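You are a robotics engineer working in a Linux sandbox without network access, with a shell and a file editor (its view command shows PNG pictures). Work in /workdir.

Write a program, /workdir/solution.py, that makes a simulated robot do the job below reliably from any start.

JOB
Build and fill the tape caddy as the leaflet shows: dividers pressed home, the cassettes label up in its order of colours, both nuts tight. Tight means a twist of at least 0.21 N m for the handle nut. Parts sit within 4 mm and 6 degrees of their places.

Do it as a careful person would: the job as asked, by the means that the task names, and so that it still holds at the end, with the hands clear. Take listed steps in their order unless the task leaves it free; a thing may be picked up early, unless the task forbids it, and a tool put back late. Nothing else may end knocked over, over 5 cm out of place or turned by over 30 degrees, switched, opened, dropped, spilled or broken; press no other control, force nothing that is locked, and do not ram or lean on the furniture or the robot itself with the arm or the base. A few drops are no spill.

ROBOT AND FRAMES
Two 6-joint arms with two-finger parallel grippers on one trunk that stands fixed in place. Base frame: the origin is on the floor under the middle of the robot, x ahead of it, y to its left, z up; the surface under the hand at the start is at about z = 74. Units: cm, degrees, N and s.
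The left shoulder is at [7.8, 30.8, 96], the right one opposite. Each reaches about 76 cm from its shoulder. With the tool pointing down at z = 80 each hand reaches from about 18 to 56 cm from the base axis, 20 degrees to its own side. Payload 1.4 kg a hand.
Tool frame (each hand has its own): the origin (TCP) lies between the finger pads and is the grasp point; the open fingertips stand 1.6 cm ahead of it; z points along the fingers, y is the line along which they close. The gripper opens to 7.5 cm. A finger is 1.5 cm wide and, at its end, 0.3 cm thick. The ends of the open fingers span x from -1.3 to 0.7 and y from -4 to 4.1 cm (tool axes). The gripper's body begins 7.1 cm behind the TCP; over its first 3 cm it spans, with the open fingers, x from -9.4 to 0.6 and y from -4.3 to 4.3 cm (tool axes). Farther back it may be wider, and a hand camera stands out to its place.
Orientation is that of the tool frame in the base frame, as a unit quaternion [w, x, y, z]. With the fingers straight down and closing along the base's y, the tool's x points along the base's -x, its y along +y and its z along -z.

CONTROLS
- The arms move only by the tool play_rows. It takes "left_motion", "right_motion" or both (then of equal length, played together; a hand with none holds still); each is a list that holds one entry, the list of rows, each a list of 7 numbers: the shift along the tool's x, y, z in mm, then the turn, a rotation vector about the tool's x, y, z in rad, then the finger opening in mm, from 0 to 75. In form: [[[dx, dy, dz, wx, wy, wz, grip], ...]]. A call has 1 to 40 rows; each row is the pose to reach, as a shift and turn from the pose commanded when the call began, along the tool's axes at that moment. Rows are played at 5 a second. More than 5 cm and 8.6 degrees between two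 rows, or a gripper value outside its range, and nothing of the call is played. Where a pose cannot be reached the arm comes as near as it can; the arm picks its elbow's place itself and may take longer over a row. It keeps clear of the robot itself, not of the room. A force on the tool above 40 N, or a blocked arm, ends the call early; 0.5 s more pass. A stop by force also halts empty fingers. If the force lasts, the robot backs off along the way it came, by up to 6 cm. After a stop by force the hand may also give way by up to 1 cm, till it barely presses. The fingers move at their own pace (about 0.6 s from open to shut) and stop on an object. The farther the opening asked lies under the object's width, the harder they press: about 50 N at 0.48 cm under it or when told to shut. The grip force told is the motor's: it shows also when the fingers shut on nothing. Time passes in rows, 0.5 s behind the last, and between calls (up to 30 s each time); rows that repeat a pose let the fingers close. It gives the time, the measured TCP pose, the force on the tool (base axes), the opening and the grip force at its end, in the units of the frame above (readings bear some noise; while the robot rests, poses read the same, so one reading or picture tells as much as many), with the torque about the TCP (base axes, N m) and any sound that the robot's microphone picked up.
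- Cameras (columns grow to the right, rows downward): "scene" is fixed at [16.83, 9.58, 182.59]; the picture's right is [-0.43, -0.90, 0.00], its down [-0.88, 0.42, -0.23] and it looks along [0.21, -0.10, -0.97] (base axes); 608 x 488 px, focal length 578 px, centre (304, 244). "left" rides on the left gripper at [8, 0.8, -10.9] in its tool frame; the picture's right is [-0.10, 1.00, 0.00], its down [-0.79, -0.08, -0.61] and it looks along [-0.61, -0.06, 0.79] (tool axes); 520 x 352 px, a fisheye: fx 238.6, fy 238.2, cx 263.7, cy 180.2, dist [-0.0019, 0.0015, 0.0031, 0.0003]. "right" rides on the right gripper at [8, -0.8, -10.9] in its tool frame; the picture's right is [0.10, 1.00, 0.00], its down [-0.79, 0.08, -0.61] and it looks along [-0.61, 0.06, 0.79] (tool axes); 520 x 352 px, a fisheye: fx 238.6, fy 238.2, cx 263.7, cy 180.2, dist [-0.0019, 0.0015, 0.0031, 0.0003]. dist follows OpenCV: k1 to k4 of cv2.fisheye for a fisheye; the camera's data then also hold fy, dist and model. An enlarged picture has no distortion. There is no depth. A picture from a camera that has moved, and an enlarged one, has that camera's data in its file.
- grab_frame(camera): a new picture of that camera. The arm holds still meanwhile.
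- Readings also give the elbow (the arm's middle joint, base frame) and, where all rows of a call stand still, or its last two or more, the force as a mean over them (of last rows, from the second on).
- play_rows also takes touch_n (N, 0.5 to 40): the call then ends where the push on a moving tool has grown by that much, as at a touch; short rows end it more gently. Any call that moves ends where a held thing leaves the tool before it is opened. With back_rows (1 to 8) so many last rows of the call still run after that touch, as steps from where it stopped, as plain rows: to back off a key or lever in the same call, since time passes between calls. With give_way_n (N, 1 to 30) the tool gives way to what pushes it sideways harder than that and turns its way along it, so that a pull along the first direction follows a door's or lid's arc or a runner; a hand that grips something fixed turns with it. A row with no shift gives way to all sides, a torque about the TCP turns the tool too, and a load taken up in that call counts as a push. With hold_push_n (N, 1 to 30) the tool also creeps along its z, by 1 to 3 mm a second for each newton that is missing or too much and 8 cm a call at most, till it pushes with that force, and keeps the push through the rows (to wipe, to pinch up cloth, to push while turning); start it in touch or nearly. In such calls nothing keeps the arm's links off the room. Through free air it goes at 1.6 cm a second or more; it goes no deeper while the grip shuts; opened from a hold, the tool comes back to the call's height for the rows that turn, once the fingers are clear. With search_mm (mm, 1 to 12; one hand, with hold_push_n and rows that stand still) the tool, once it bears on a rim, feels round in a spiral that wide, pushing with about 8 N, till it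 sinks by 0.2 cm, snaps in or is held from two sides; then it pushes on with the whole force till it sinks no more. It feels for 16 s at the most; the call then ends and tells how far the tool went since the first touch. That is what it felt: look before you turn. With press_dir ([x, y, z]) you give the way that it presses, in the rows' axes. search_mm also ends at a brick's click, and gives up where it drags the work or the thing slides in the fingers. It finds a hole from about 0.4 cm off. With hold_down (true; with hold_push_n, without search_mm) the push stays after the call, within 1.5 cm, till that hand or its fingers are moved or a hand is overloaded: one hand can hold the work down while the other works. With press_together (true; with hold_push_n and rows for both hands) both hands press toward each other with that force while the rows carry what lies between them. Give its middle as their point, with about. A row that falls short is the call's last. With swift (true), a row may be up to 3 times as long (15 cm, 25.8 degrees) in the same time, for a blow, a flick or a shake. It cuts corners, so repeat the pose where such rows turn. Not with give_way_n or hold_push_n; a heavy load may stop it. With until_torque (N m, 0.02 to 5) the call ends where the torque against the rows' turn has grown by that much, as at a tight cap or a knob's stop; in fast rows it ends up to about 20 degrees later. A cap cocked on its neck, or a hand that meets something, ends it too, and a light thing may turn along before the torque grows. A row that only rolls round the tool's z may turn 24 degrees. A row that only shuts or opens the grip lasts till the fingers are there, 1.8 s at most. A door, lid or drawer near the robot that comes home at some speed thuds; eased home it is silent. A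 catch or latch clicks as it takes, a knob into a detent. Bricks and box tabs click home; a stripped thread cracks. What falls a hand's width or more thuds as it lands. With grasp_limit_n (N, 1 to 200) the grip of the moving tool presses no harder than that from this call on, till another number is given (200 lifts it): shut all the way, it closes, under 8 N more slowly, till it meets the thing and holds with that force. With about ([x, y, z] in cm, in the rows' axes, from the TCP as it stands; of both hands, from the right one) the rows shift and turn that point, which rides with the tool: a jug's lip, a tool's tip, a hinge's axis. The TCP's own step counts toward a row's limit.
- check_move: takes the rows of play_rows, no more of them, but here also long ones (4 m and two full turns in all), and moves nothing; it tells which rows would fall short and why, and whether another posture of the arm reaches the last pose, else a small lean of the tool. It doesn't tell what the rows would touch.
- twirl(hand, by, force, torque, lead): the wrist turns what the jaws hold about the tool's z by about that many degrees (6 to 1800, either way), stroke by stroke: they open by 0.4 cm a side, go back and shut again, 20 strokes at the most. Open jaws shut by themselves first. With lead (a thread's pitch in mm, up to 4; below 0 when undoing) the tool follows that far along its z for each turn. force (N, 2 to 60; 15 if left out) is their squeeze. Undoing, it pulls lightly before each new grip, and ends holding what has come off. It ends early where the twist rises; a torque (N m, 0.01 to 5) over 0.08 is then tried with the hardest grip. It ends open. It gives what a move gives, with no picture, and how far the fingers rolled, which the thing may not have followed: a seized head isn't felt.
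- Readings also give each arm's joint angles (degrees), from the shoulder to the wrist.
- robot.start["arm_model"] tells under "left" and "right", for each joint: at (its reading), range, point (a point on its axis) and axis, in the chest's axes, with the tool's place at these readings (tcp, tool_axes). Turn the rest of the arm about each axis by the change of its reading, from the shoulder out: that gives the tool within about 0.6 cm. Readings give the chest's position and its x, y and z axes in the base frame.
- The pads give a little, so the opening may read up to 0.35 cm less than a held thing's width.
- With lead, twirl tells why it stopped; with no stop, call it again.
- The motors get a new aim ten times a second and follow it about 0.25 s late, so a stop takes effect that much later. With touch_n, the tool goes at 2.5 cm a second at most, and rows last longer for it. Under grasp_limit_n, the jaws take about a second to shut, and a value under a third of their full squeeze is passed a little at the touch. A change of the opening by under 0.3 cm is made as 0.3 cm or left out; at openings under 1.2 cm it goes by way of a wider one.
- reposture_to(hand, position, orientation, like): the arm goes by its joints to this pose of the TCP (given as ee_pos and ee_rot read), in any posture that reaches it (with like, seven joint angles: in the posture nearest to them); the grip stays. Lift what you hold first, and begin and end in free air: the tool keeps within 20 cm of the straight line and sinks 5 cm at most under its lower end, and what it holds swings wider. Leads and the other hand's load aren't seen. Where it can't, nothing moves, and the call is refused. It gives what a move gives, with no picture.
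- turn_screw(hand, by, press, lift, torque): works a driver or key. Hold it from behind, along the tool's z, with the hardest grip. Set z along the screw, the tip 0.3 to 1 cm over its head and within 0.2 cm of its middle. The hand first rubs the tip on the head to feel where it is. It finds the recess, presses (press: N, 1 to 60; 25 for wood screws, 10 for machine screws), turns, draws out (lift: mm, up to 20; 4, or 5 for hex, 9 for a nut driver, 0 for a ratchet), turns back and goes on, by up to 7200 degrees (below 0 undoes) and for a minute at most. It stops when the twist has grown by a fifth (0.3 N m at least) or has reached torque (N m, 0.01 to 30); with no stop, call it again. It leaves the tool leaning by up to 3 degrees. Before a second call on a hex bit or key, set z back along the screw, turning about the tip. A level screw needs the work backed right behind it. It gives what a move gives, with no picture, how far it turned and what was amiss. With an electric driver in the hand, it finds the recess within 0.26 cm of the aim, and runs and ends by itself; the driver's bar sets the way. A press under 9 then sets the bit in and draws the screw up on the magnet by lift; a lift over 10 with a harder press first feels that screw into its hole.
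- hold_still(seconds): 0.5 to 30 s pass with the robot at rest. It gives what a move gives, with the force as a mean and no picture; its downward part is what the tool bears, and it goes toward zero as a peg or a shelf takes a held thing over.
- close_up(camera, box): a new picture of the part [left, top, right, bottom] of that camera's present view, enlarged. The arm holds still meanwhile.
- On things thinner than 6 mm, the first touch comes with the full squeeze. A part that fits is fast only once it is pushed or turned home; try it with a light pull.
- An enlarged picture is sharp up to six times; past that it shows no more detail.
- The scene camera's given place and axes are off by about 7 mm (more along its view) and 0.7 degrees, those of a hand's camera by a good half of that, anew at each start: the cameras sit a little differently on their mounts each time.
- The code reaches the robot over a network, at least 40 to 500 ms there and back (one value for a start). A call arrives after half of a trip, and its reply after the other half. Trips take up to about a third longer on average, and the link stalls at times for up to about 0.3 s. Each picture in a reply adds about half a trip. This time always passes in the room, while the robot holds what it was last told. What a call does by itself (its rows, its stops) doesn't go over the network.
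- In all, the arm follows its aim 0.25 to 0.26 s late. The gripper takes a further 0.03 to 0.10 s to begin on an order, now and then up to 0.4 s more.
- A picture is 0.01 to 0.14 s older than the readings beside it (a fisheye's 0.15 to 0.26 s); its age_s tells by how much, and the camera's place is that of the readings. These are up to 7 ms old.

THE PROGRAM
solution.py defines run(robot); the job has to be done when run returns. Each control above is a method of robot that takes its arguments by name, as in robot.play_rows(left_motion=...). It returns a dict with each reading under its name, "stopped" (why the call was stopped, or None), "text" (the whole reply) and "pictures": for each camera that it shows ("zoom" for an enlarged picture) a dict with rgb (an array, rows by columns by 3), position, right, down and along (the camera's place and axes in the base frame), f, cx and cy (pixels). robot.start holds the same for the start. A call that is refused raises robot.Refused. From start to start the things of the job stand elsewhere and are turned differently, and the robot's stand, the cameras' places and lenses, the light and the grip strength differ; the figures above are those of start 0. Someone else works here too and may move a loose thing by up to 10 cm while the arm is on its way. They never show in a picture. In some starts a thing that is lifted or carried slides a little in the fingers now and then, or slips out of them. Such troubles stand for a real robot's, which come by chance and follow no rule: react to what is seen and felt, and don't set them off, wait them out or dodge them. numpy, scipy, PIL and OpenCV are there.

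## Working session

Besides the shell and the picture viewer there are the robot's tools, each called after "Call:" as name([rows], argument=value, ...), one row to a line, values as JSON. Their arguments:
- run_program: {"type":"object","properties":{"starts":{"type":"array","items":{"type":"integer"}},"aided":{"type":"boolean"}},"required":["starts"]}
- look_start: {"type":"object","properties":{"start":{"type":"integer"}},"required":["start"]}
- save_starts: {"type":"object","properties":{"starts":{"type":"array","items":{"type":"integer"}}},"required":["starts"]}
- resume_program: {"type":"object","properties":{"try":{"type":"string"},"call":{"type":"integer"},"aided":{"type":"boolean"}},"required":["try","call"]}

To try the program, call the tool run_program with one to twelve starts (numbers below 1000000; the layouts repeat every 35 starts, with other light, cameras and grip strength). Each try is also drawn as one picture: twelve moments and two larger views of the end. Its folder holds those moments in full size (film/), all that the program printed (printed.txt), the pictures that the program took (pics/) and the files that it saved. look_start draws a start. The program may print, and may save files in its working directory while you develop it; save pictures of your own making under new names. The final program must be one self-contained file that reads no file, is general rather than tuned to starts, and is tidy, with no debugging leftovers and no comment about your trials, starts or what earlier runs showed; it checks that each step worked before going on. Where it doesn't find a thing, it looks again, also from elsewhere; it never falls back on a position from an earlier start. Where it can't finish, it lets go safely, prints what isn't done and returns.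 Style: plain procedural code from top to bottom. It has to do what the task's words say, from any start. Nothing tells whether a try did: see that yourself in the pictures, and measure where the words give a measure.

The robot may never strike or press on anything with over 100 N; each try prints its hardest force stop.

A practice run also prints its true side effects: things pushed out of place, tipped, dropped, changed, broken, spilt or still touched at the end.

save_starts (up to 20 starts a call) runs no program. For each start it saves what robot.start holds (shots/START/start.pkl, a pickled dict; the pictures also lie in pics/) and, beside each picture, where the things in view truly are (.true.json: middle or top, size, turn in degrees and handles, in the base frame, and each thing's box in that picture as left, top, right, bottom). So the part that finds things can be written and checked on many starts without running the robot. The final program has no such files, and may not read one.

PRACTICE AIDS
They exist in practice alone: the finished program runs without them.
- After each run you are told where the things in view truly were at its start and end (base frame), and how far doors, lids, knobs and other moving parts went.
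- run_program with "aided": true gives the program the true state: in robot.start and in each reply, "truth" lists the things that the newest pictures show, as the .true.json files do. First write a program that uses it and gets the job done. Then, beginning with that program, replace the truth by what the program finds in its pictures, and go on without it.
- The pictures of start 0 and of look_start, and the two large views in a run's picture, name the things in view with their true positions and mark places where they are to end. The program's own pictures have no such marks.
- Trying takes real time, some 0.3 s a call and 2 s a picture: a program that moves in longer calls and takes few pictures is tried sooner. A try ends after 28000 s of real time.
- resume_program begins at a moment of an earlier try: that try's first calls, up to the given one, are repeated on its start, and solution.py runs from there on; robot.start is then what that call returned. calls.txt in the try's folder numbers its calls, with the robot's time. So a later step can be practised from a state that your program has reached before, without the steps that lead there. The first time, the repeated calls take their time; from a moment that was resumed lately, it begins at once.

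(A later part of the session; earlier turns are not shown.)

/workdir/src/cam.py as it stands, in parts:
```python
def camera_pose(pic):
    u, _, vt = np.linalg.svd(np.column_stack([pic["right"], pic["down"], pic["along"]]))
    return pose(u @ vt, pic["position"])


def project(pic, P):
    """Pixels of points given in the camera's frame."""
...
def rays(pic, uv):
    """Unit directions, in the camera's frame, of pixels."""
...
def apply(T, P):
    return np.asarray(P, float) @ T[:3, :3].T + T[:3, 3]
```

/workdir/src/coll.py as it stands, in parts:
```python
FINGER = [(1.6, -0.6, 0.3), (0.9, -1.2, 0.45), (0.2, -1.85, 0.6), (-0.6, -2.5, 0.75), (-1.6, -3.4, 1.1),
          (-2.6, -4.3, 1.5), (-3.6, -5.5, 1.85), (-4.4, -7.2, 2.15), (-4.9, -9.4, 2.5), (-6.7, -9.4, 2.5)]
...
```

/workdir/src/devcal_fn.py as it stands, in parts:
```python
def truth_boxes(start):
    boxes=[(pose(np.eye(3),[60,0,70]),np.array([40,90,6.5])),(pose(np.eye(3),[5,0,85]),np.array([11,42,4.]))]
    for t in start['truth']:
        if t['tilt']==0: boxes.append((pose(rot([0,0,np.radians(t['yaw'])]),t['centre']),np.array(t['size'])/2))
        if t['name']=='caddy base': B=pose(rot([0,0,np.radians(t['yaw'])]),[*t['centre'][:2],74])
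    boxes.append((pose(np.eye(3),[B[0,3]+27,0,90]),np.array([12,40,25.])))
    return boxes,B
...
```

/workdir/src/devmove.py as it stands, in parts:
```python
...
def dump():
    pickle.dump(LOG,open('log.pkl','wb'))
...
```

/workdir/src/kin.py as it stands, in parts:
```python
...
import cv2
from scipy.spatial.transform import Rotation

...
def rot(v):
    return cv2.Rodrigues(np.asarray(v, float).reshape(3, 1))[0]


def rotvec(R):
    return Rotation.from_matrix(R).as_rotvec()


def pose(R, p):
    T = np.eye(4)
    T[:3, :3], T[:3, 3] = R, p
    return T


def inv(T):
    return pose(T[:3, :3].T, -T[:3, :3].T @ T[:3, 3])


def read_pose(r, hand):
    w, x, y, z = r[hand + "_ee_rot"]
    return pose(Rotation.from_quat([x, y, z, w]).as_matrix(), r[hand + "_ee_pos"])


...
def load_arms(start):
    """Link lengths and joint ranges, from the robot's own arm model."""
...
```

```bash
cd /workdir && cat > src/shapes.py <<'EOF'


PAINT = dict(table=(110, 165, 160), pale=(232, 198, 132), brown=(150, 102, 76), brass=(228, 175, 42),
             white=(235, 232, 222), hole=(45, 35, 25), tray=(200, 198, 185), cap=(70, 110, 215),
             green=(55, 145, 65), red=(205, 45, 40), blue=(55, 100, 200), yellow=(240, 205, 45),
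             purple=(110, 55, 160), orange=(240, 125, 45), black=(52, 54, 54))


def box(centre, size, paint, bevel=0.0, edges=True):
    half = np.array(size, float) / 2
    normals = np.vstack([np.eye(3), -np.eye(3)])
    return dict(kind="box", T=pose(np.eye(3), centre), half=half, paint=paint, bevel=bevel, edges=edges,
                normals=normals, offsets=np.tile(half, 2), reach=np.linalg.norm(half))


def cone(foot, radii, height, paint, turn=(0, 0, 0), edges="sides top foot"):
    """A cylinder or a cone's stump that stands on foot, along z turned by turn."""
    a = np.arange(16) * np.pi / 8
    r0, r1 = np.broadcast_to(radii, 2)
    slope = np.arctan2(r0 - r1, height)
    normals = np.vstack([np.column_stack([np.cos(a) * np.cos(slope), np.sin(a) * np.cos(slope),
                                          np.full(16, np.sin(slope))]), [[0, 0, 1], [0, 0, -1]]])
    R = rot(turn)
    return dict(kind="cone", T=pose(R, foot + R[:, 2] * height / 2), radii=(r0, r1), paint=paint, edges=edges,
                half=np.array([max(r0, r1), max(r0, r1), height / 2]), normals=normals,
                offsets=np.r_[np.full(16, (r0 + r1) / 2 * np.cos(slope)), height / 2, height / 2],
                reach=np.hypot(max(r0, r1), height / 2))


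def hole(centre, radius, turn=(0, 0, 0), edges="top"):
    return cone(centre, radius, 0.004, "hole", turn, edges)


def hull(points, grow):
    points = np.array(points, float)
    middle = points.mean(0)
    planes = np.unique(np.round(ConvexHull(points - middle).equations, 5), axis=0)
    return dict(kind="hull", T=pose(np.eye(3), middle), paint="hand", edges=False, normals=planes[:, :3],
                offsets=grow - planes[:, 3], reach=np.linalg.norm(points - middle, axis=1).max() + 2 * grow)


@lru_cache(64)
def hand_shape(gap, grow=0.2):
    solids = []
    for s in (-1, 1):
        for part in (FINGER[:4], FINGER[3:7], FINGER[6:]):
            solids.append(hull([(x, s * (gap / 2 + t), z) for z, back, thick in part
                                for x in (back, 0.6) for t in (0, thick)], grow))
    solids.append(hull([(x, y, z) for x in (-9.5, 0.9) for y in (-6.3, 6.3) for z in (-6.0, -8.6)], grow))
    solids.append(hull([(x, y, z) for x in (-7.5, -1.3) for y in (-3.2, 3.2) for z in (-8.6, -20)], grow))
    return solids


def cast(origins, directions, solids):
    """For each ray: the distance to the first solid, its index (-1 for none) and the normal there."""
    n = len(directions)
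    origins = np.broadcast_to(origins, (n, 3))
    depth, index, normal = np.full(n, np.inf), np.full(n, -1), np.zeros((n, 3))
    for k, (T, s) in enumerate(solids):
        to = T[:3, 3] - origins
        along = np.sum(to * directions, 1)
        near = np.flatnonzero(np.sum(to * to, 1) - along ** 2 < s["reach"] ** 2)
        if len(near) == 0:
            continue
        normals = s["normals"] @ T[:3, :3].T
        rate = directions[near] @ normals.T + 1e-12
        t = (s["offsets"] + to[near] @ normals.T) / rate
        entries = np.where(rate < 0, t, -np.inf)
        face = entries.argmax(1)
        enter = entries[np.arange(len(near)), face]
        hit = (enter < np.where(rate > 0, t, np.inf).min(1)) & (enter > 0) & (enter < depth[near])
        depth[near[hit]], index[near[hit]], normal[near[hit]] = enter[hit], k, normals[face[hit]]
    return depth, index, normal


def outline(s, eye, spacing):
    """The edges of a solid as seen from eye: a list of (points, tangents) in the solid's frame."""
    found, half = [], s["half"]

    def line(a, b):
        length = np.linalg.norm(b - a)
        n = int(np.clip(length / spacing, 1, 30) + 0.99)
        k = (np.arange(n) + 0.5) / n
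        found.append((a + np.outer(k, b - a), np.tile((b - a) / length, (n, 1))))

    if s["kind"] == "box":
        for i in range(3):
            j, k = (i + 1) % 3, (i + 2) % 3
            for sj, sk in ((1, 1), (1, -1), (-1, 1), (-1, -1)):
                seen = int(sj * eye[j] > half[j]) + int(sk * eye[k] > half[k])
                if seen == 0 or half[i] < 0.15:
                    continue
                mid, out, along = np.zeros(3), np.zeros(3), np.eye(3)[i]
                mid[j], mid[k], out[j], out[k] = sj * (half[j] - s["bevel"]), sk * (half[k] - s["bevel"]), sj, sk
                if seen == 1:
                    side = np.cross(along, eye - mid)
                    out = side * np.sign(side @ out)
                mid += out * s["bevel"] / np.linalg.norm(out)
                end = along * (half[i] - min(0.15, half[i] / 3))
                line(mid - end, mid + end)
        return found
    r0, r1 = s["radii"]
    facing = np.arctan2(eye[1], eye[0])
    spread = np.arccos(np.clip((r0 + (r1 - r0) * (eye[2] + half[2]) / (2 * half[2]))
                               / (np.hypot(eye[0], eye[1]) + 1e-9), -1, 1))
    if "sides" in s["edges"] and 0.05 < spread < 3.1:
        for a in (facing - spread, facing + spread):
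            c = np.array([np.cos(a), np.sin(a), 0])
            line(c * r0 - [0, 0, half[2]], c * r1 + [0, 0, half[2]])
    for name, r, z in (("top", r1, half[2]), ("foot", r0, -half[2])):
        if name in s["edges"]:
            span = np.pi if np.sign(z) * (eye[2] - z) > 0 else spread
            n = int(np.clip(2 * span * r / spacing, 8 * span / np.pi, 24) + 0.5)
            a = facing + span * ((np.arange(n) + 0.5) / max(n, 1) * 2 - 1)
            found.append((np.column_stack([r * np.cos(a), r * np.sin(a), np.full(n, z)]),
                          np.column_stack([-np.sin(a), np.cos(a), np.zeros(n)])))
    return found
EOF
cat > src/track.py <<'EOF'


def moved(T, d):
    """T shifted by d[:3] and turned by d[3:], both in its own axes."""
    return T @ pose(rot(d[3:]), d[:3])


def offset(T0, T):
    d = inv(T0) @ T
    return np.r_[d[:3, 3], rotvec(d[:3, :3])]


def spread_out(shape, T):
    return [(T @ s["T"], s) for s in shape]


def expected_colour(solids, index, normal, up):
    paints = np.array([PAINT.get(s["paint"], (np.nan,) * 3) for _, s in solids] + [(np.nan,) * 3], float)
    shade = np.clip(normal @ up, -0.3, 1)[:, None]
    return np.log(paints[index] * (np.array([0.52, 0.58, 0.6]) * (1 - shade) + shade) + 8)


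def edge_samples(pic, T, shape, others, up, step=14.0):
    """The visible edge points of a body at T in the camera's frame, with the colour step to expect at each."""
    own = spread_out(shape, T)
    P, tangent, edge = [], [], []
    for Ts, s in own:
        if s["edges"]:
            for p, t in outline(s, inv(Ts)[:3, 3], step * np.linalg.norm(Ts[:3, 3]) / pic["f"]):
                P.append(apply(Ts, p))
                tangent.append(t @ Ts[:3, :3].T)
                edge.append(np.full(len(p), len(edge)))
    P, tangent, edge = np.vstack(P), np.vstack(tangent), np.concatenate(edge)
    uv = project(pic, P)
    along = project(pic, P + 0.01 * tangent) - uv
    along /= np.linalg.norm(along, axis=1, keepdims=True) + 1e-12
    keep = (P[:, 2] > 2) & in_view(pic, uv, 3)
    P, uv, along, edge = P[keep], uv[keep], along[keep], edge[keep]
    across = along[:, ::-1] * [1, -1]
    solids, n, dist = own + others, len(P), np.linalg.norm(P, axis=1)
    depth, index, normal = cast(np.zeros(3), rays(pic, np.vstack([uv + 1.5 * across, uv - 1.5 * across])), solids)
    hand = np.array([s["paint"] == "hand" for _, s in solids] + [False])[index]
    colour = expected_colour(solids, index, normal, up)
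    mine = (index >= 0) & (index < len(own))
    ahead = cast(np.zeros(3), P / dist[:, None], solids)[0] > dist - 0.3 - 2 * dist / pic["f"]
    keep = ahead & (mine[:n] | mine[n:]) & ~hand[:n] & ~hand[n:]
    change = colour[:n] - colour[n:]
    change += 1.5 * (change - change.mean(1, keepdims=True))
    size = np.linalg.norm(change, axis=1)
    keep &= ~((size < 0.05) & (np.sum(normal[:n] * normal[n:], 1) > 0.9))
    known = size > 0.25
    change = np.where(known[:, None], change / (size[:, None] + 1e-9), 0.0)
    return dict(X=apply(inv(T), P[keep]), across=across[keep], change=change[keep], known=known[keep],
                edge=edge[keep], dist=dist[keep])


def in_view(pic, uv, border):
    h, w = pic["rgb"].shape[:2]
    ok = (uv[..., 0] > border) & (uv[..., 0] < w - 1 - border) & (uv[..., 1] > border) & (uv[..., 1] < h - 1 - border)
    if "dist" in pic:
        ok &= np.hypot(uv[..., 0] - pic["cx"], uv[..., 1] - pic["cy"]) < 250 - border
    return ok


def pixel_rates(pic, T, X):
    """Pixels of body points and how they move with the body's six degrees of freedom."""
    uv = project(pic, apply(T, X))
    return uv, np.stack([(project(pic, apply(moved(T, d), X)) - uv) / 1e-4 for d in np.eye(6) * 1e-4], -1)


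def smooth(pic, sigma):
    key = "blur %.1f" % sigma
    if key not in pic:
        pic[key] = cv2.GaussianBlur(pic["rgb"].astype(np.float32), (0, 0), sigma)
    return pic[key]


def pick_pixels(image, uv):
    uv = np.ascontiguousarray(uv, np.float32)
    return cv2.remap(image, uv[..., 0], uv[..., 1], cv2.INTER_LINEAR, borderMode=cv2.BORDER_REPLICATE)


def step_strength(step, m):
    """How strongly relative colour steps (samples, places, rgb) look like the expected ones."""
    step = 2.5 * step - 1.5 * step.mean(-1, keepdims=True)
    signed = np.einsum("nkc,nc->nk", step, m["change"].astype(np.float32))
    return np.where(m["known"][:, None], signed, 0.7 * np.linalg.norm(step, axis=-1))


def coarse_match(pics, T, cov, shape, others, up, rng):
    """Search the poses that cov allows for the one whose edges fit best, from blurred to sharp."""
    root = np.linalg.cholesky(cov + 1e-12 * np.eye(6))
    T0, centre, width = T, np.zeros(6), 1.15 * np.eye(6)
    for _ in range(9):
        T = moved(T0, root @ centre)
        draws = rng.standard_normal((700, 6)) @ width.T
        draws[0] = 0
        score, total, widest = np.zeros(len(draws)), 0, 0.0
        for pic in pics:
            m = edge_samples(pic, T, shape, others, up, 22.0)
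            if len(m["X"]) < 4:
                continue
            some = rng.permutation(len(m["X"]))[:130]
            m = {k: v[some] for k, v in m.items()}
            uv, J = pixel_rates(pic, T, m["X"])
            shift = (J @ root).astype(np.float32) @ draws.T.astype(np.float32)
            scatter = np.median(np.linalg.norm(shift, axis=1))
            sigma = 2.0 ** np.clip(np.round(np.log2(scatter / 4 + 1e-6)), 0, 3)
            at, side = uv[:, None] + shift.transpose(0, 2, 1), 1.3 * sigma * m["across"][:, None]
            a, b = pick_pixels(smooth(pic, sigma), at + side), pick_pixels(smooth(pic, sigma), at - side)
            score += np.tanh(step_strength(2 * (a - b) / (a + b + 16), m) / 0.45).sum(0)
            total, widest = total + len(uv), max(widest, scatter)
        if total == 0:
            return T
        score = 60 * score / total - 0.5 * np.sum((centre + draws) ** 2, 1)
        best = draws[np.argsort(-score)[:14]]
        lead = 0.6 * best[0] + 0.4 * best[:4].mean(0)
        centre = centre + lead
        width = np.linalg.cholesky(0.55 * (best - lead).T @ (best - lead) / len(best) + 0.15 * width @ width.T)
        if widest < 3.0:
            break
    return moved(T0, root @ centre)


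def edge_offsets(pic, T, m, reach):
    """How far across each edge sample the picture's edge lies, and how much it is to be trusted."""
    uv, J = pixel_rates(pic, T, m["X"])
    t = np.arange(-reach - 1.5, reach + 1.6, 0.5)
    along = m["across"][:, ::-1] * [-1, 1]
    at = uv[:, None] + t[:, None] * m["across"][:, None]
    profile = sum(pick_pixels(smooth(pic, 0.8), at + k * along[:, None]) for k in (-1.5, 0, 1.5)) / 3
    strength = step_strength((profile[:, 4:] - profile[:, :-4]) / (profile.mean(1, keepdims=True) + 12), m)
    t, left, mid, right = t[3:-3], strength[:, :-2], strength[:, 1:-1], strength[:, 2:]
    peak = (mid >= left) & (mid > right) & (mid > 0.035)
    k = np.argmax(np.where(peak, np.sqrt(np.abs(mid)) * np.exp(-0.5 * (t / (0.7 * reach)) ** 2), 0), 1)
    i = np.arange(len(uv))
    bend = left[i, k] - 2 * mid[i, k] + right[i, k] - 1e-9
    found = t[k] + 0.25 * np.clip((left[i, k] - right[i, k]) / bend, -1, 1)
    trust = np.where(peak[i, k], np.clip(mid[i, k] / 0.15, 0, 1), 0.0)
    return found, trust, np.einsum("nc,ncd->nd", m["across"], J)


def match(pics, T0, cov, shape, others, up, search=True):
    """Fit a body's pose in the camera's frame. Gives the pose, its covariance and the share of edges found."""
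    T = coarse_match(pics, T0, cov, shape, others, up, np.random.default_rng(0)) if search else T0
    prior = np.linalg.inv(cov + 1e-12 * np.eye(6))
    info, share, count = prior, 0.0, 0
    for reach in (7.0, 5.0, 3.5, 3.0):
        found, trust, J, noise, crowd = [], [], [], [], []
        for pic in pics:
            m = edge_samples(pic, T, shape, others, up)
            if len(m["X"]):
                for store, value in zip((found, trust, J), edge_offsets(pic, T, m, reach)):
                    store.append(value)
                noise.append(np.hypot(0.35, 0.012 * pic["f"] / m["dist"]))
                crowd.append(np.maximum(np.bincount(m["edge"])[m["edge"]] / 4, 1))
        if not found:
            return T0, cov, 0.0, 0
        found, trust, J, noise, crowd = (np.concatenate(v) for v in (found, trust, J, noise, crowd))
        d = np.zeros(6)
        for scale in (1.0, 0.7, 0.5, 0.4, 0.4):
            miss = found - J @ d
            w = trust / crowd / noise ** 2 / (1 + (miss / np.maximum(scale * reach * 0.5, 1.3 * noise)) ** 2) ** 2
            info = prior + J.T @ (J * w[:, None])
            d = np.linalg.solve(info, J.T @ (w * found) - prior @ offset(T0, T))
        T = moved(T, d)
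        share, count = np.mean((np.abs(found - J @ d) < 0.6 + 1.8 * noise) & (trust > 0.3)), len(found)
    return T, np.linalg.inv(info), share, count
EOF
cat > src/parts.py <<'EOF'


TABLE_Z = 74.0
G = dict(plate=1.4, mid=-2.43, pitch=3.345, rod=12.02, dy=1.92, dr=0.3, dh=0.85, tip=0.17, th=0.15, rr=0.4,
         rail=0.8, rail_w=0.8, rail_l=22.0, rail_y=6.1, rx=13.72, rad=1.62, bev=0.0, rbev=0.1, dyu=1.92)


def base_shape(g):
    top = g["plate"]
    shape = [box([0, 0, top / 2], [33.2, 13.2, top], "brown", g["bev"]), hole([g["rx"], 0, top], g["rad"])]
    shape += [box([g["mid"], s * g["rail_y"], top + g["rail"] / 2], [g["rail_l"], g["rail_w"], g["rail"]], "brown",
                  g["rbev"]) for s in (-1, 1)]
    rods = [g["mid"] - g["rod"], g["mid"] + g["rod"]]
    shape += [cone([x, 0, top], g["rr"], 15.4 - top, "steel", edges="sides top") for x in rods]
    for x in rods + [g["mid"] + g["pitch"] * (k - 2.5) for k in range(6)]:
        for s in (-1, 1):
            y = s * (g["dyu"] if x in rods else g["dy"])
            shape += [cone([x, y, top], g["dr"], g["dh"], "pale", edges="sides"),
                      cone([x, y, top + g["dh"]], (g["dr"], g["tip"]), g["th"], "pale", edges="top")]
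    return shape
EOF
sed -i 's/^from scipy.spatial.transform import Rotation/from functools import lru_cache\nfrom scipy.spatial import ConvexHull\nfrom scipy.spatial.transform import Rotation/' src/kin.py
cat > dev.py <<'EOF'
import sys,pickle,json,os
for _m in os.environ.get('MODS','kin coll cam shapes track parts devmove').split():
    exec(compile(open(f'/workdir/src/{_m}.py').read(),f'/workdir/src/{_m}.py','exec'))
np.set_printoptions(precision=3,suppress=True,linewidth=200)
load_arms(pickle.load(open('/workdir/shots/0/start.pkl','rb')))
def draw(pic,T,shape,others,up,scale=1,im=None,col=(0,0,255),step=6.0):
    if im is None: im=cv2.resize(np.ascontiguousarray(pic['rgb'][...,::-1]),None,fx=scale,fy=scale,interpolation=cv2.INTER_CUBIC)
    m=edge_samples(pic,T,shape,others,up,step)
    for u in project(pic,apply(T,m['X'])):
        cv2.circle(im,(int(((u[0]+.5)*scale-.5)*16),int(((u[1]+.5)*scale-.5)*16)),16,col,-1,cv2.LINE_AA,4)
    return im
def sheet(ims,out,cols=4):
    h=max(i.shape[0] for i in ims); w=max(i.shape[1] for i in ims)
    ims=[np.pad(i,((0,h-i.shape[0]),(0,w-i.shape[1]),(0,0))) for i in ims]
    while len(ims)%cols: ims.append(ims[0]*0)
    cv2.imwrite(out,np.vstack([np.hstack(ims[i:i+cols]) for i in range(0,len(ims),cols)]))
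def cam_cov(Tcb,pos,ang):
    # covariance of body pose (body axes) from camera uncertainty
    Tb=inv(Tcb); R=Tb[:3,:3]; p=Tb[:3,3]
    A=np.zeros((6,6)); A[:3,:3]=R; A[3:,3:]=R; A[:3,3:]=np.cross(np.eye(3),p)@R
    return A@np.diag([pos**2]*3+[np.radians(ang)**2]*3)@A.T
def truth0():
    out=[]
    for c in ('scene','right','left'):
        for t in json.load(open(f'/workdir/shots/0/pics/000_{c}.true.json'))['things']:
            if not any(t['centre']==o['centre'] for o in out): out.append(t)
    return out
def world0(C):
    W=inv(C); o=spread_out([box([55,0,73],[64,150,2],'table',edges=False)],W)
    for t in truth0():
        if t['name']=='caddy base': continue
        sz=t['size'] if t['tilt']==0 else [3.8,6,1.4]
        paint={'caddy upright':'brown','tape divider':'pale','caddy handle':'pale','head cleaner bottle':'white'}.get(t['name'],t['name'].split()[0])
        o+=spread_out([box([0,0,0],sz,paint)],W@pose(rot([0,0,np.radians(t['yaw'])]),t['centre']))
    return o
EOF
cat > t1.py <<'EOF'
exec(open('dev.py').read())
L=pickle.load(open('runs/007_start0/log.pkl','rb')); B=L[-1]['B']; L=L[:-1]
shape=base_shape(G); ims=[]; res=[]
for i in range(0,len(L),2):
    e=L[i]; h=e['cam']; C=camera_pose(e['pic']); T=inv(C)@B
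    hand=spread_out(hand_shape(7.5,0.4),inv(C)@read_pose(e['r'],h))
    t0=time.time()
    T1,cov,sh,n=match([e['pic']],T,cam_cov(T,0.8,2.5),shape,world0(C)+hand,inv(C)[:3,2])
    C1=B@inv(T1)
    T2,cov,sh2,n2=match([L[i+1]['pic']],T1,cam_cov(T,0.2,0.5),shape,world0(C1)+hand,inv(C1)[:3,2])
    d=offset(C,B@inv(T2)); 
    print(i//2,h,'%.2f %d %.2f %d'%(sh,n,sh2,n2),d[:3],np.degrees(d[3:]),np.degrees(offset(T1,T2)[3:]),'%.1fs'%(time.time()-t0))
    res.append((T2,cov,sh2))
    ims.append(draw(L[i+1]['pic'],T2,shape,world0(C1)+hand,inv(C1)[:3,2]))
pickle.dump(res,open('v/res1.pkl','wb'))
sheet([ims[k] for k in (0,1,7,12,31,35)],'v/a.png',3)
EOF
python3 t1.py
```

```text
0 right 0.77 176 0.74 276 [-0.054 -0.924  0.386] [-0.111  1.789 -0.734] [-0.039 -0.372  0.218] 0.3s
1 right 0.47 283 0.56 336 [-0.468 -1.391  0.336] [-0.099  1.864 -0.175] [ 0.22  -0.005  0.058] 0.3s
2 right 0.56 190 0.73 321 [-0.347 -0.83   0.429] [-1.22   1.447 -0.976] [ 0.149 -0.25   0.242] 0.3s
3 right 0.76 267 0.82 330 [-0.343 -1.331  0.356] [ 0.502  1.87  -1.504] [ 0.352 -0.016  0.279] 0.3s
4 right 0.72 237 0.74 351 [-0.284 -1.068  0.54 ] [-0.699  2.046 -0.186] [ 0.012 -0.063  0.094] 0.3s
5 right 0.83 252 0.67 285 [-0.566 -1.655  0.938] [-0.413  2.468  0.17 ] [0.036 0.17  0.071] 0.2s
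6 right 0.76 263 0.83 369 [-0.63  -1.169  0.428] [ 0.192  1.983 -0.829] [ 0.263 -0.054  0.241] 0.2s
7 right 0.81 295 0.87 323 [-0.43  -0.902  0.368] [ 0.868  1.03  -1.945] [-0.074 -0.047 -0.053] 0.2s
8 right 0.77 209 0.79 298 [-0.115 -1.166  0.406] [-0.884  1.72  -0.351] [0.168 0.572 0.139] 0.2s
9 right 0.74 175 0.79 235 [-0.229 -0.351  0.593] [ 1.096  0.857 -1.294] [ 0.231 -0.014 -0.062] 0.2s
10 right 0.81 86 0.76 138 [ 0.083 -0.808  0.485] [-0.501  2.006 -0.766] [ 0.233 -0.383 -0.266] 0.2s
11 right 0.73 143 0.76 226 [-0.031 -1.098  0.545] [-1.215  1.206 -1.218] [-0.138  0.559  0.089] 0.3s
12 right 0.81 272 0.76 400 [ 0.189 -0.953  0.522] [ 0.033  1.985 -1.074] [-0.115 -0.065  0.211] 0.3s
13 right 0.67 227 0.65 309 [-0.022 -1.161  0.599] [-0.557  1.9   -0.348] [0.533 0.53  0.001] 0.3s
14 right 0.68 184 0.66 304 [ 0.021 -0.976  0.233] [-0.238  2.102 -0.705] [-0.149 -0.35   0.108] 0.3s
15 right 0.77 264 0.71 285 [-0.542 -0.91   0.498] [ 0.962  1.827 -1.066] [ 0.488 -0.151 -0.022] 0.2s
16 right 0.81 217 0.75 307 [-0.156 -0.916  0.265] [-0.191  1.851 -0.766] [-0.005 -0.159  0.021] 0.3s
17 right 0.63 167 0.76 301 [ 0.321 -1.433  0.855] [-1.383  1.675 -0.574] [ 0.317 -0.169  0.222] 0.3s
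18 right 0.71 223 0.75 327 [-0.325 -0.944  0.16 ] [ 0.494  1.72  -1.027] [ 0.075 -0.047  0.074] 0.2s
19 right 0.65 110 0.81 197 [-0.125 -1.375  1.033] [-1.604  1.537 -0.555] [ 0.543 -0.1    0.125] 0.3s
20 right 0.73 233 0.69 374 [-0.587 -1.176  0.508] [-1.401  1.445 -0.617] [0.082 0.297 0.036] 0.3s
21 right 0.72 211 0.76 324 [-0.542 -0.81   0.312] [-0.134  1.69  -0.514] [ 0.24  -0.208 -0.054] 0.2s
22 right 0.56 237 0.62 369 [-0.537 -1.2    0.526] [-1.579  1.125 -1.185] [0.001 0.354 0.083] 0.3s
23 right 0.52 251 0.63 398 [-0.043 -1.455  0.362] [-1.263  1.023 -0.483] [0.054 0.17  0.176] 0.3s
24 right 0.58 248 0.64 381 [-0.321 -1.323  0.484] [-0.778  1.521 -0.324] [0.3   0.243 0.112] 0.3s
25 right 0.64 246 0.72 319 [-0.504 -1.02   0.304] [-1.152  1.051 -0.86 ] [ 0.052  0.596 -0.038] 0.2s
26 right 0.76 235 0.78 406 [ 0.175 -1.122  0.484] [-0.793  1.741 -0.907] [-0.06  -0.052  0.199] 0.3s
27 right 0.83 264 0.86 349 [-0.073 -1.075  0.374] [-0.528  1.909 -0.882] [ 0.097 -0.003  0.123] 0.3s
28 right 0.76 95 0.61 213 [-0.104 -1.297  0.455] [-0.814  1.891 -0.477] [ 0.149 -0.108 -0.148] 0.3s
29 right 0.80 237 0.72 336 [ 0.139 -1.121  0.198] [-0.265  2.125 -0.871] [ 0.193 -0.186  0.02 ] 0.3s
30 left 0.75 32 0.24 344 [0.058 0.578 0.265] [-4.539  2.123  1.182] [-0.335 -0.078  0.296] 0.3s
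31 left 0.75 242 0.70 329 [-0.413 -0.628 -0.276] [-2.904  1.773  2.113] [0.345 0.056 0.282] 0.3s
32 left 0.72 233 0.63 323 [-0.293 -0.63   0.552] [-0.935  1.487  3.542] [ 0.337 -0.562 -0.115] 0.3s
33 left 0.61 218 0.64 356 [-0.122 -0.002 -0.319] [ 2.082 -0.123  3.073] [ 0.046 -0.084  0.015] 0.3s
34 left 0.59 201 0.77 293 [-0.436 -0.418 -0.125] [1.011 0.303 3.667] [ 0.664 -0.777 -0.196] 0.3s
35 left 0.72 260 0.69 371 [ 0.014 -1.102  0.302] [-2.832  0.974  2.6  ] [0.535 0.12  0.325] 0.3s
36 left 0.76 243 0.73 344 [-0.267 -0.473 -0.544] [-0.449  1.534  3.392] [0.156 0.241 0.152] 0.3s
37 left 0.79 242 0.84 322 [-0.893 -0.882 -0.05 ] [-3.697  1.187  0.491] [-0.279 -0.22  -0.078] 0.3s
38 left 0.79 266 0.80 376 [-0.335 -0.788  0.131] [-0.785  1.672  3.529] [-0.155  0.795 -0.012] 0.3s
39 left 0.85 244 0.81 300 [ 0.524 -1.471  1.919] [-4.057 -0.291  1.943] [ 0.487  0.014 -0.086] 0.3s
40 left 0.74 234 0.83 311 [-0.713 -1.204  0.391] [-3.606  1.753  1.394] [-0.097 -0.092 -0.438] 0.2s
41 left 0.82 276 0.84 342 [-0.041 -1.096  0.318] [-1.492  1.128  3.56 ] [ 0.721  0.351 -0.038] 0.2s
42 left 0.63 30 0.16 412 [ 0.004  1.008 -0.288] [-3.042 -2.832 -1.283] [0.822 0.167 0.441] 0.3s
43 left 0.75 260 0.78 258 [-0.586 -1.742  0.536] [-4.035  1.65   1.   ] [ 0.024 -0.069  0.041] 0.2s
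44 left 0.69 212 0.78 332 [-0.242 -0.341 -0.398] [1.733 0.184 3.267] [0.099 0.538 0.195] 0.3s
45 left 0.74 228 0.72 278 [ 0.428 -1.234  0.69 ] [-2.595  1.141  2.431] [0.076 0.248 0.252] 0.3s
46 left 0.69 244 0.73 292 [-0.576 -0.163 -0.11 ] [-2.793  1.758  1.12 ] [-0.269  0.324  0.23 ] 0.2s
47 left 0.75 237 0.86 325 [-0.051 -1.091  0.549] [-3.075  0.696  2.096] [-0.372 -0.365 -0.456] 0.2s
48 left 0.82 256 0.85 322 [-0.949 -0.735 -0.41 ] [-3.371  0.403 -0.565] [ 0.192 -0.128  0.184] 0.2s
49 left 0.72 218 0.68 384 [-0.493 -0.041 -0.041] [1.835 1.19  3.12 ] [0.317 0.311 0.193] 0.3s
50 left 0.84 231 0.74 317 [-0.633 -0.369  0.14 ] [-0.379  2.181  3.485] [-0.154  0.792 -0.079] 0.2s
51 left 0.54 198 0.74 287 [-0.214 -0.431 -0.143] [1.001 0.41  3.63 ] [-0.098 -0.349  0.249] 0.3s
52 left 0.81 164 0.79 231 [ 0.225 -1.129  0.231] [-0.082  1.165  4.085] [ 0.372 -0.182 -0.058] 0.3s
53 left 0.80 193 0.78 279 [-0.465 -1.208  0.165] [-3.893  0.004  0.732] [ 0.657 -0.165 -0.215] 0.2s
54 left 0.77 211 0.68 300 [-0.861 -1.076  0.505] [-2.886  2.318  2.37 ] [-0.113  0.354 -0.14 ] 0.3s
55 left 0.56 227 0.47 340 [-0.403  0.77   1.729] [2.557 0.194 1.011] [ 0.359 -0.075 -0.016] 0.3s
56 left 0.80 259 0.82 340 [-0.242 -0.726  0.142] [-2.392  1.614  2.238] [0.09  0.018 0.005] 0.2s
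57 left 0.76 144 0.71 186 [ 0.09  -0.572  0.358] [ 3.334 -0.254  3.6  ] [ 0.877 -0.142 -0.056] 0.3s
58 left 0.80 238 0.75 360 [-0.147 -0.861  0.613] [-0.333  2.17   3.72 ] [ 0.163  0.849 -0.102] 0.3s
59 left 0.86 242 0.87 231 [ 0.708 -1.168  1.025] [-3.649 -1.135  1.176] [-0.01   0.064  0.013] 0.2s
```

View /workdir/v/a.png

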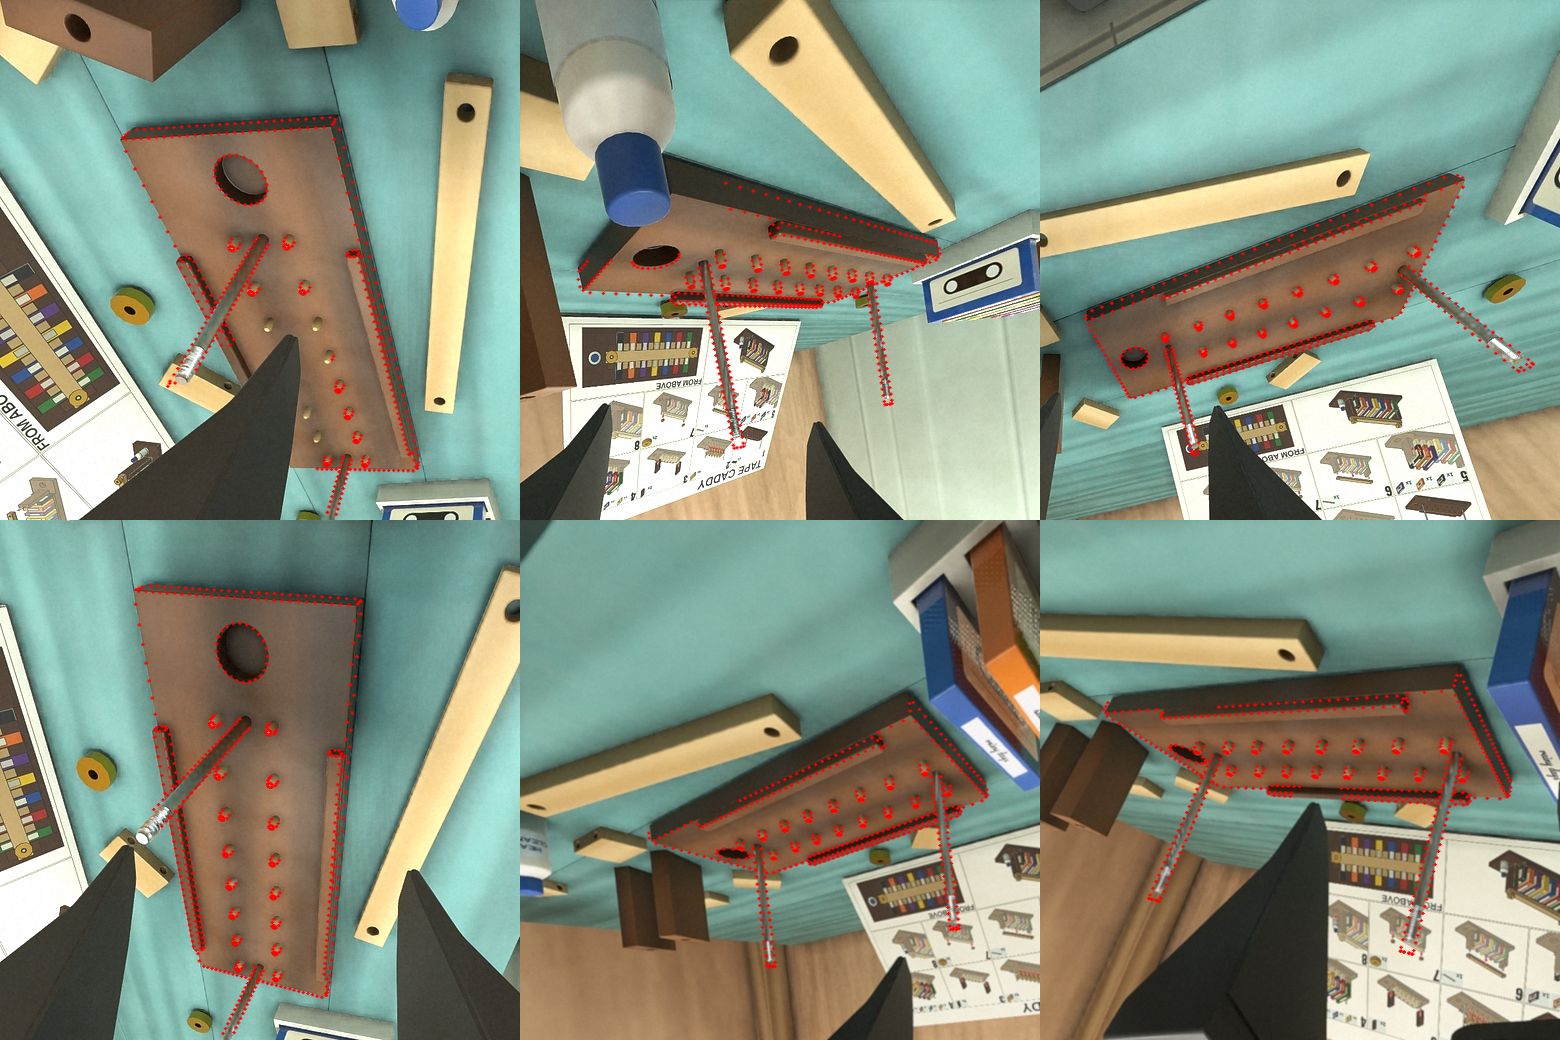

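```bash
cd /workdir && cat >> dev.py <<'EOF'
def all_points(pic,T,shape,step=14.0,ref=None):
    P=[]
    for k,(Ts,s) in enumerate(spread_out(shape,T)):
        if s['edges']:
            for p,t in outline(s,inv(Ts)[:3,3],step*np.linalg.norm(Ts[:3,3])/pic['f']): P.append(apply(Ts,p))
    return np.vstack(P)
def fit_geometry(views,make,g,names,rounds=(8,8,6,5,4,3,3),sd=0.3):
    """views: list of dict(pic,T,others,up,cov)"""
    from scipy.spatial import cKDTree
    for reach in rounds:
        shape=make(g); shapes=[make({**g,n:g[n]+1e-3}) for n in names]
        H=np.eye(len(names))/sd**2; b=np.zeros(len(names)); store=[]; allm=[]
        for v in views:
            pic,T=v['pic'],v['T']
            m=edge_samples(pic,T,shape,v['others'],v['up'])
            if len(m['X'])<10: store.append(None); continue
            found,trust,J=edge_offsets(pic,T,m,reach)
            P=apply(T,m['X']); K=[]
            for s2 in shapes:
                Q=all_points(pic,T,s2); d,i=cKDTree(Q).query(P)
                k=np.sum((project(pic,Q[i])-project(pic,P))*m['across'],1)/1e-3; k[d>0.02]=0; K.append(k)
            K=np.array(K).T
            w=trust/(1+(found/(0.4*reach))**2)**2
            A=J.T@(J*w[:,None])+np.linalg.inv(v['cov']); Bm=J.T@(K*w[:,None]); a=J.T@(w*found)
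            H+=K.T@(K*w[:,None])-Bm.T@np.linalg.solve(A,Bm); b+=K.T@(w*found)-Bm.T@np.linalg.solve(A,a)
            store.append((A,Bm,a)); allm.append(found[trust>0.3])
        d=np.linalg.solve(H,b)
        for n,x in zip(names,d): g[n]+=x
        for v,s in zip(views,store):
            if s is not None: v['T']=moved(v['T'],np.linalg.solve(s[0],s[2]-s[1]@d))
        print(reach,'mad %.2f'%np.median(np.abs(np.concatenate(allm))),' '.join('%s=%.3f'%(n,g[n]) for n in names))
    return g
EOF
cat > t2.py <<'EOF'
exec(open('dev.py').read())
L=pickle.load(open('runs/007_start0/log.pkl','rb')); B=L[-1]['B']; L=L[:-1]
res=pickle.load(open('v/res1.pkl','rb'))
G.update(plate=1.8)
views=[]
for i,(T,cov,sh) in enumerate(res):
    if sh<0.55: continue
    e=L[2*i+1]; C=camera_pose(e['pic']); T=moved(T,np.array([0,0,-0.4,0,0,0])); C1=B@inv(T)
    views.append(dict(i=i,pic=e['pic'],T=T,others=world0(C1)+spread_out(hand_shape(7.5,0.5),inv(C)@read_pose(e['r'],e['cam'])),up=inv(C1)[:3,2],cov=cam_cov(T,1,2)))
L2=pickle.load(open('runs/008_start0/log.pkl','rb'))
shape=base_shape(G); close=[]
for e in L2:
    if e['tag'] in('dowel','rodtop2','recess','rail'):
        C=camera_pose(e['pic']); C0=moved(C,np.r_[-.25,-1.1,.2,np.radians([-.4,1.7,-.8])]); T=inv(C0)@B
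        T,cov,sh,n=match([e['pic']],T,cam_cov(T,0.3,0.8),shape,world0(C0),inv(C0)[:3,2]); print(e['tag'],sh,n)
        close.append(dict(pic=e['pic'],T=T,others=world0(B@inv(T)),up=inv(C0)[:3,2],cov=cam_cov(T,0.3,0.8)))
fit_geometry(views+close,base_shape,G,list(G))
pickle.dump((G,[(v['i'],v['T']) for v in views]),open('v/res2.pkl','wb'))
sheet([draw(v['pic'],v['T'],base_shape(G),v['others'],v['up'],1.2) for v in close+[views[1],views[34]]],'v/a.png',3)
EOF
python3 t2.py
```

```text
dowel 0.7916666666666666 120
rodtop2 0.6106870229007634 131
recess 0.7843137254901961 153
rail 0.6534653465346535 101
8 mad 0.57 plate=1.896 mid=-2.393 pitch=3.358 rod=12.040 dy=1.904 dr=0.293 dh=0.898 tip=0.176 th=0.198 rr=0.367 rail=0.867 rail_w=0.968 rail_l=22.023 rail_y=6.090 rx=13.717 rad=1.616 bev=0.052 rbev=0.170 dyu=1.906
8 mad 0.33 plate=1.956 mid=-2.385 pitch=3.360 rod=12.049 dy=1.902 dr=0.292 dh=0.908 tip=0.175 th=0.208 rr=0.363 rail=0.903 rail_w=1.018 rail_l=22.064 rail_y=6.091 rx=13.725 rad=1.618 bev=0.033 rbev=0.233 dyu=1.904
6 mad 0.32 plate=2.000 mid=-2.382 pitch=3.360 rod=12.048 dy=1.901 dr=0.294 dh=0.909 tip=0.177 th=0.209 rr=0.365 rail=0.907 rail_w=1.026 rail_l=22.056 rail_y=6.091 rx=13.727 rad=1.617 bev=0.032 rbev=0.245 dyu=1.904
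5 mad 0.29 plate=2.023 mid=-2.385 pitch=3.359 rod=12.046 dy=1.901 dr=0.295 dh=0.909 tip=0.178 th=0.209 rr=0.367 rail=0.908 rail_w=1.026 rail_l=22.046 rail_y=6.092 rx=13.725 rad=1.617 bev=0.030 rbev=0.246 dyu=1.904
4 mad 0.27 plate=2.041 mid=-2.389 pitch=3.357 rod=12.045 dy=1.901 dr=0.297 dh=0.909 tip=0.180 th=0.209 rr=0.369 rail=0.907 rail_w=1.024 rail_l=22.040 rail_y=6.093 rx=13.722 rad=1.617 bev=0.029 rbev=0.244 dyu=1.904
3 mad 0.25 plate=2.048 mid=-2.392 pitch=3.356 rod=12.044 dy=1.901 dr=0.299 dh=0.909 tip=0.182 th=0.209 rr=0.371 rail=0.909 rail_w=1.026 rail_l=22.041 rail_y=6.095 rx=13.720 rad=1.617 bev=0.027 rbev=0.246 dyu=1.904
3 mad 0.24 plate=2.051 mid=-2.394 pitch=3.356 rod=12.043 dy=1.901 dr=0.299 dh=0.909 tip=0.183 th=0.209 rr=0.372 rail=0.911 rail_w=1.028 rail_l=22.042 rail_y=6.097 rx=13.720 rad=1.617 bev=0.025 rbev=0.249 dyu=1.904
```

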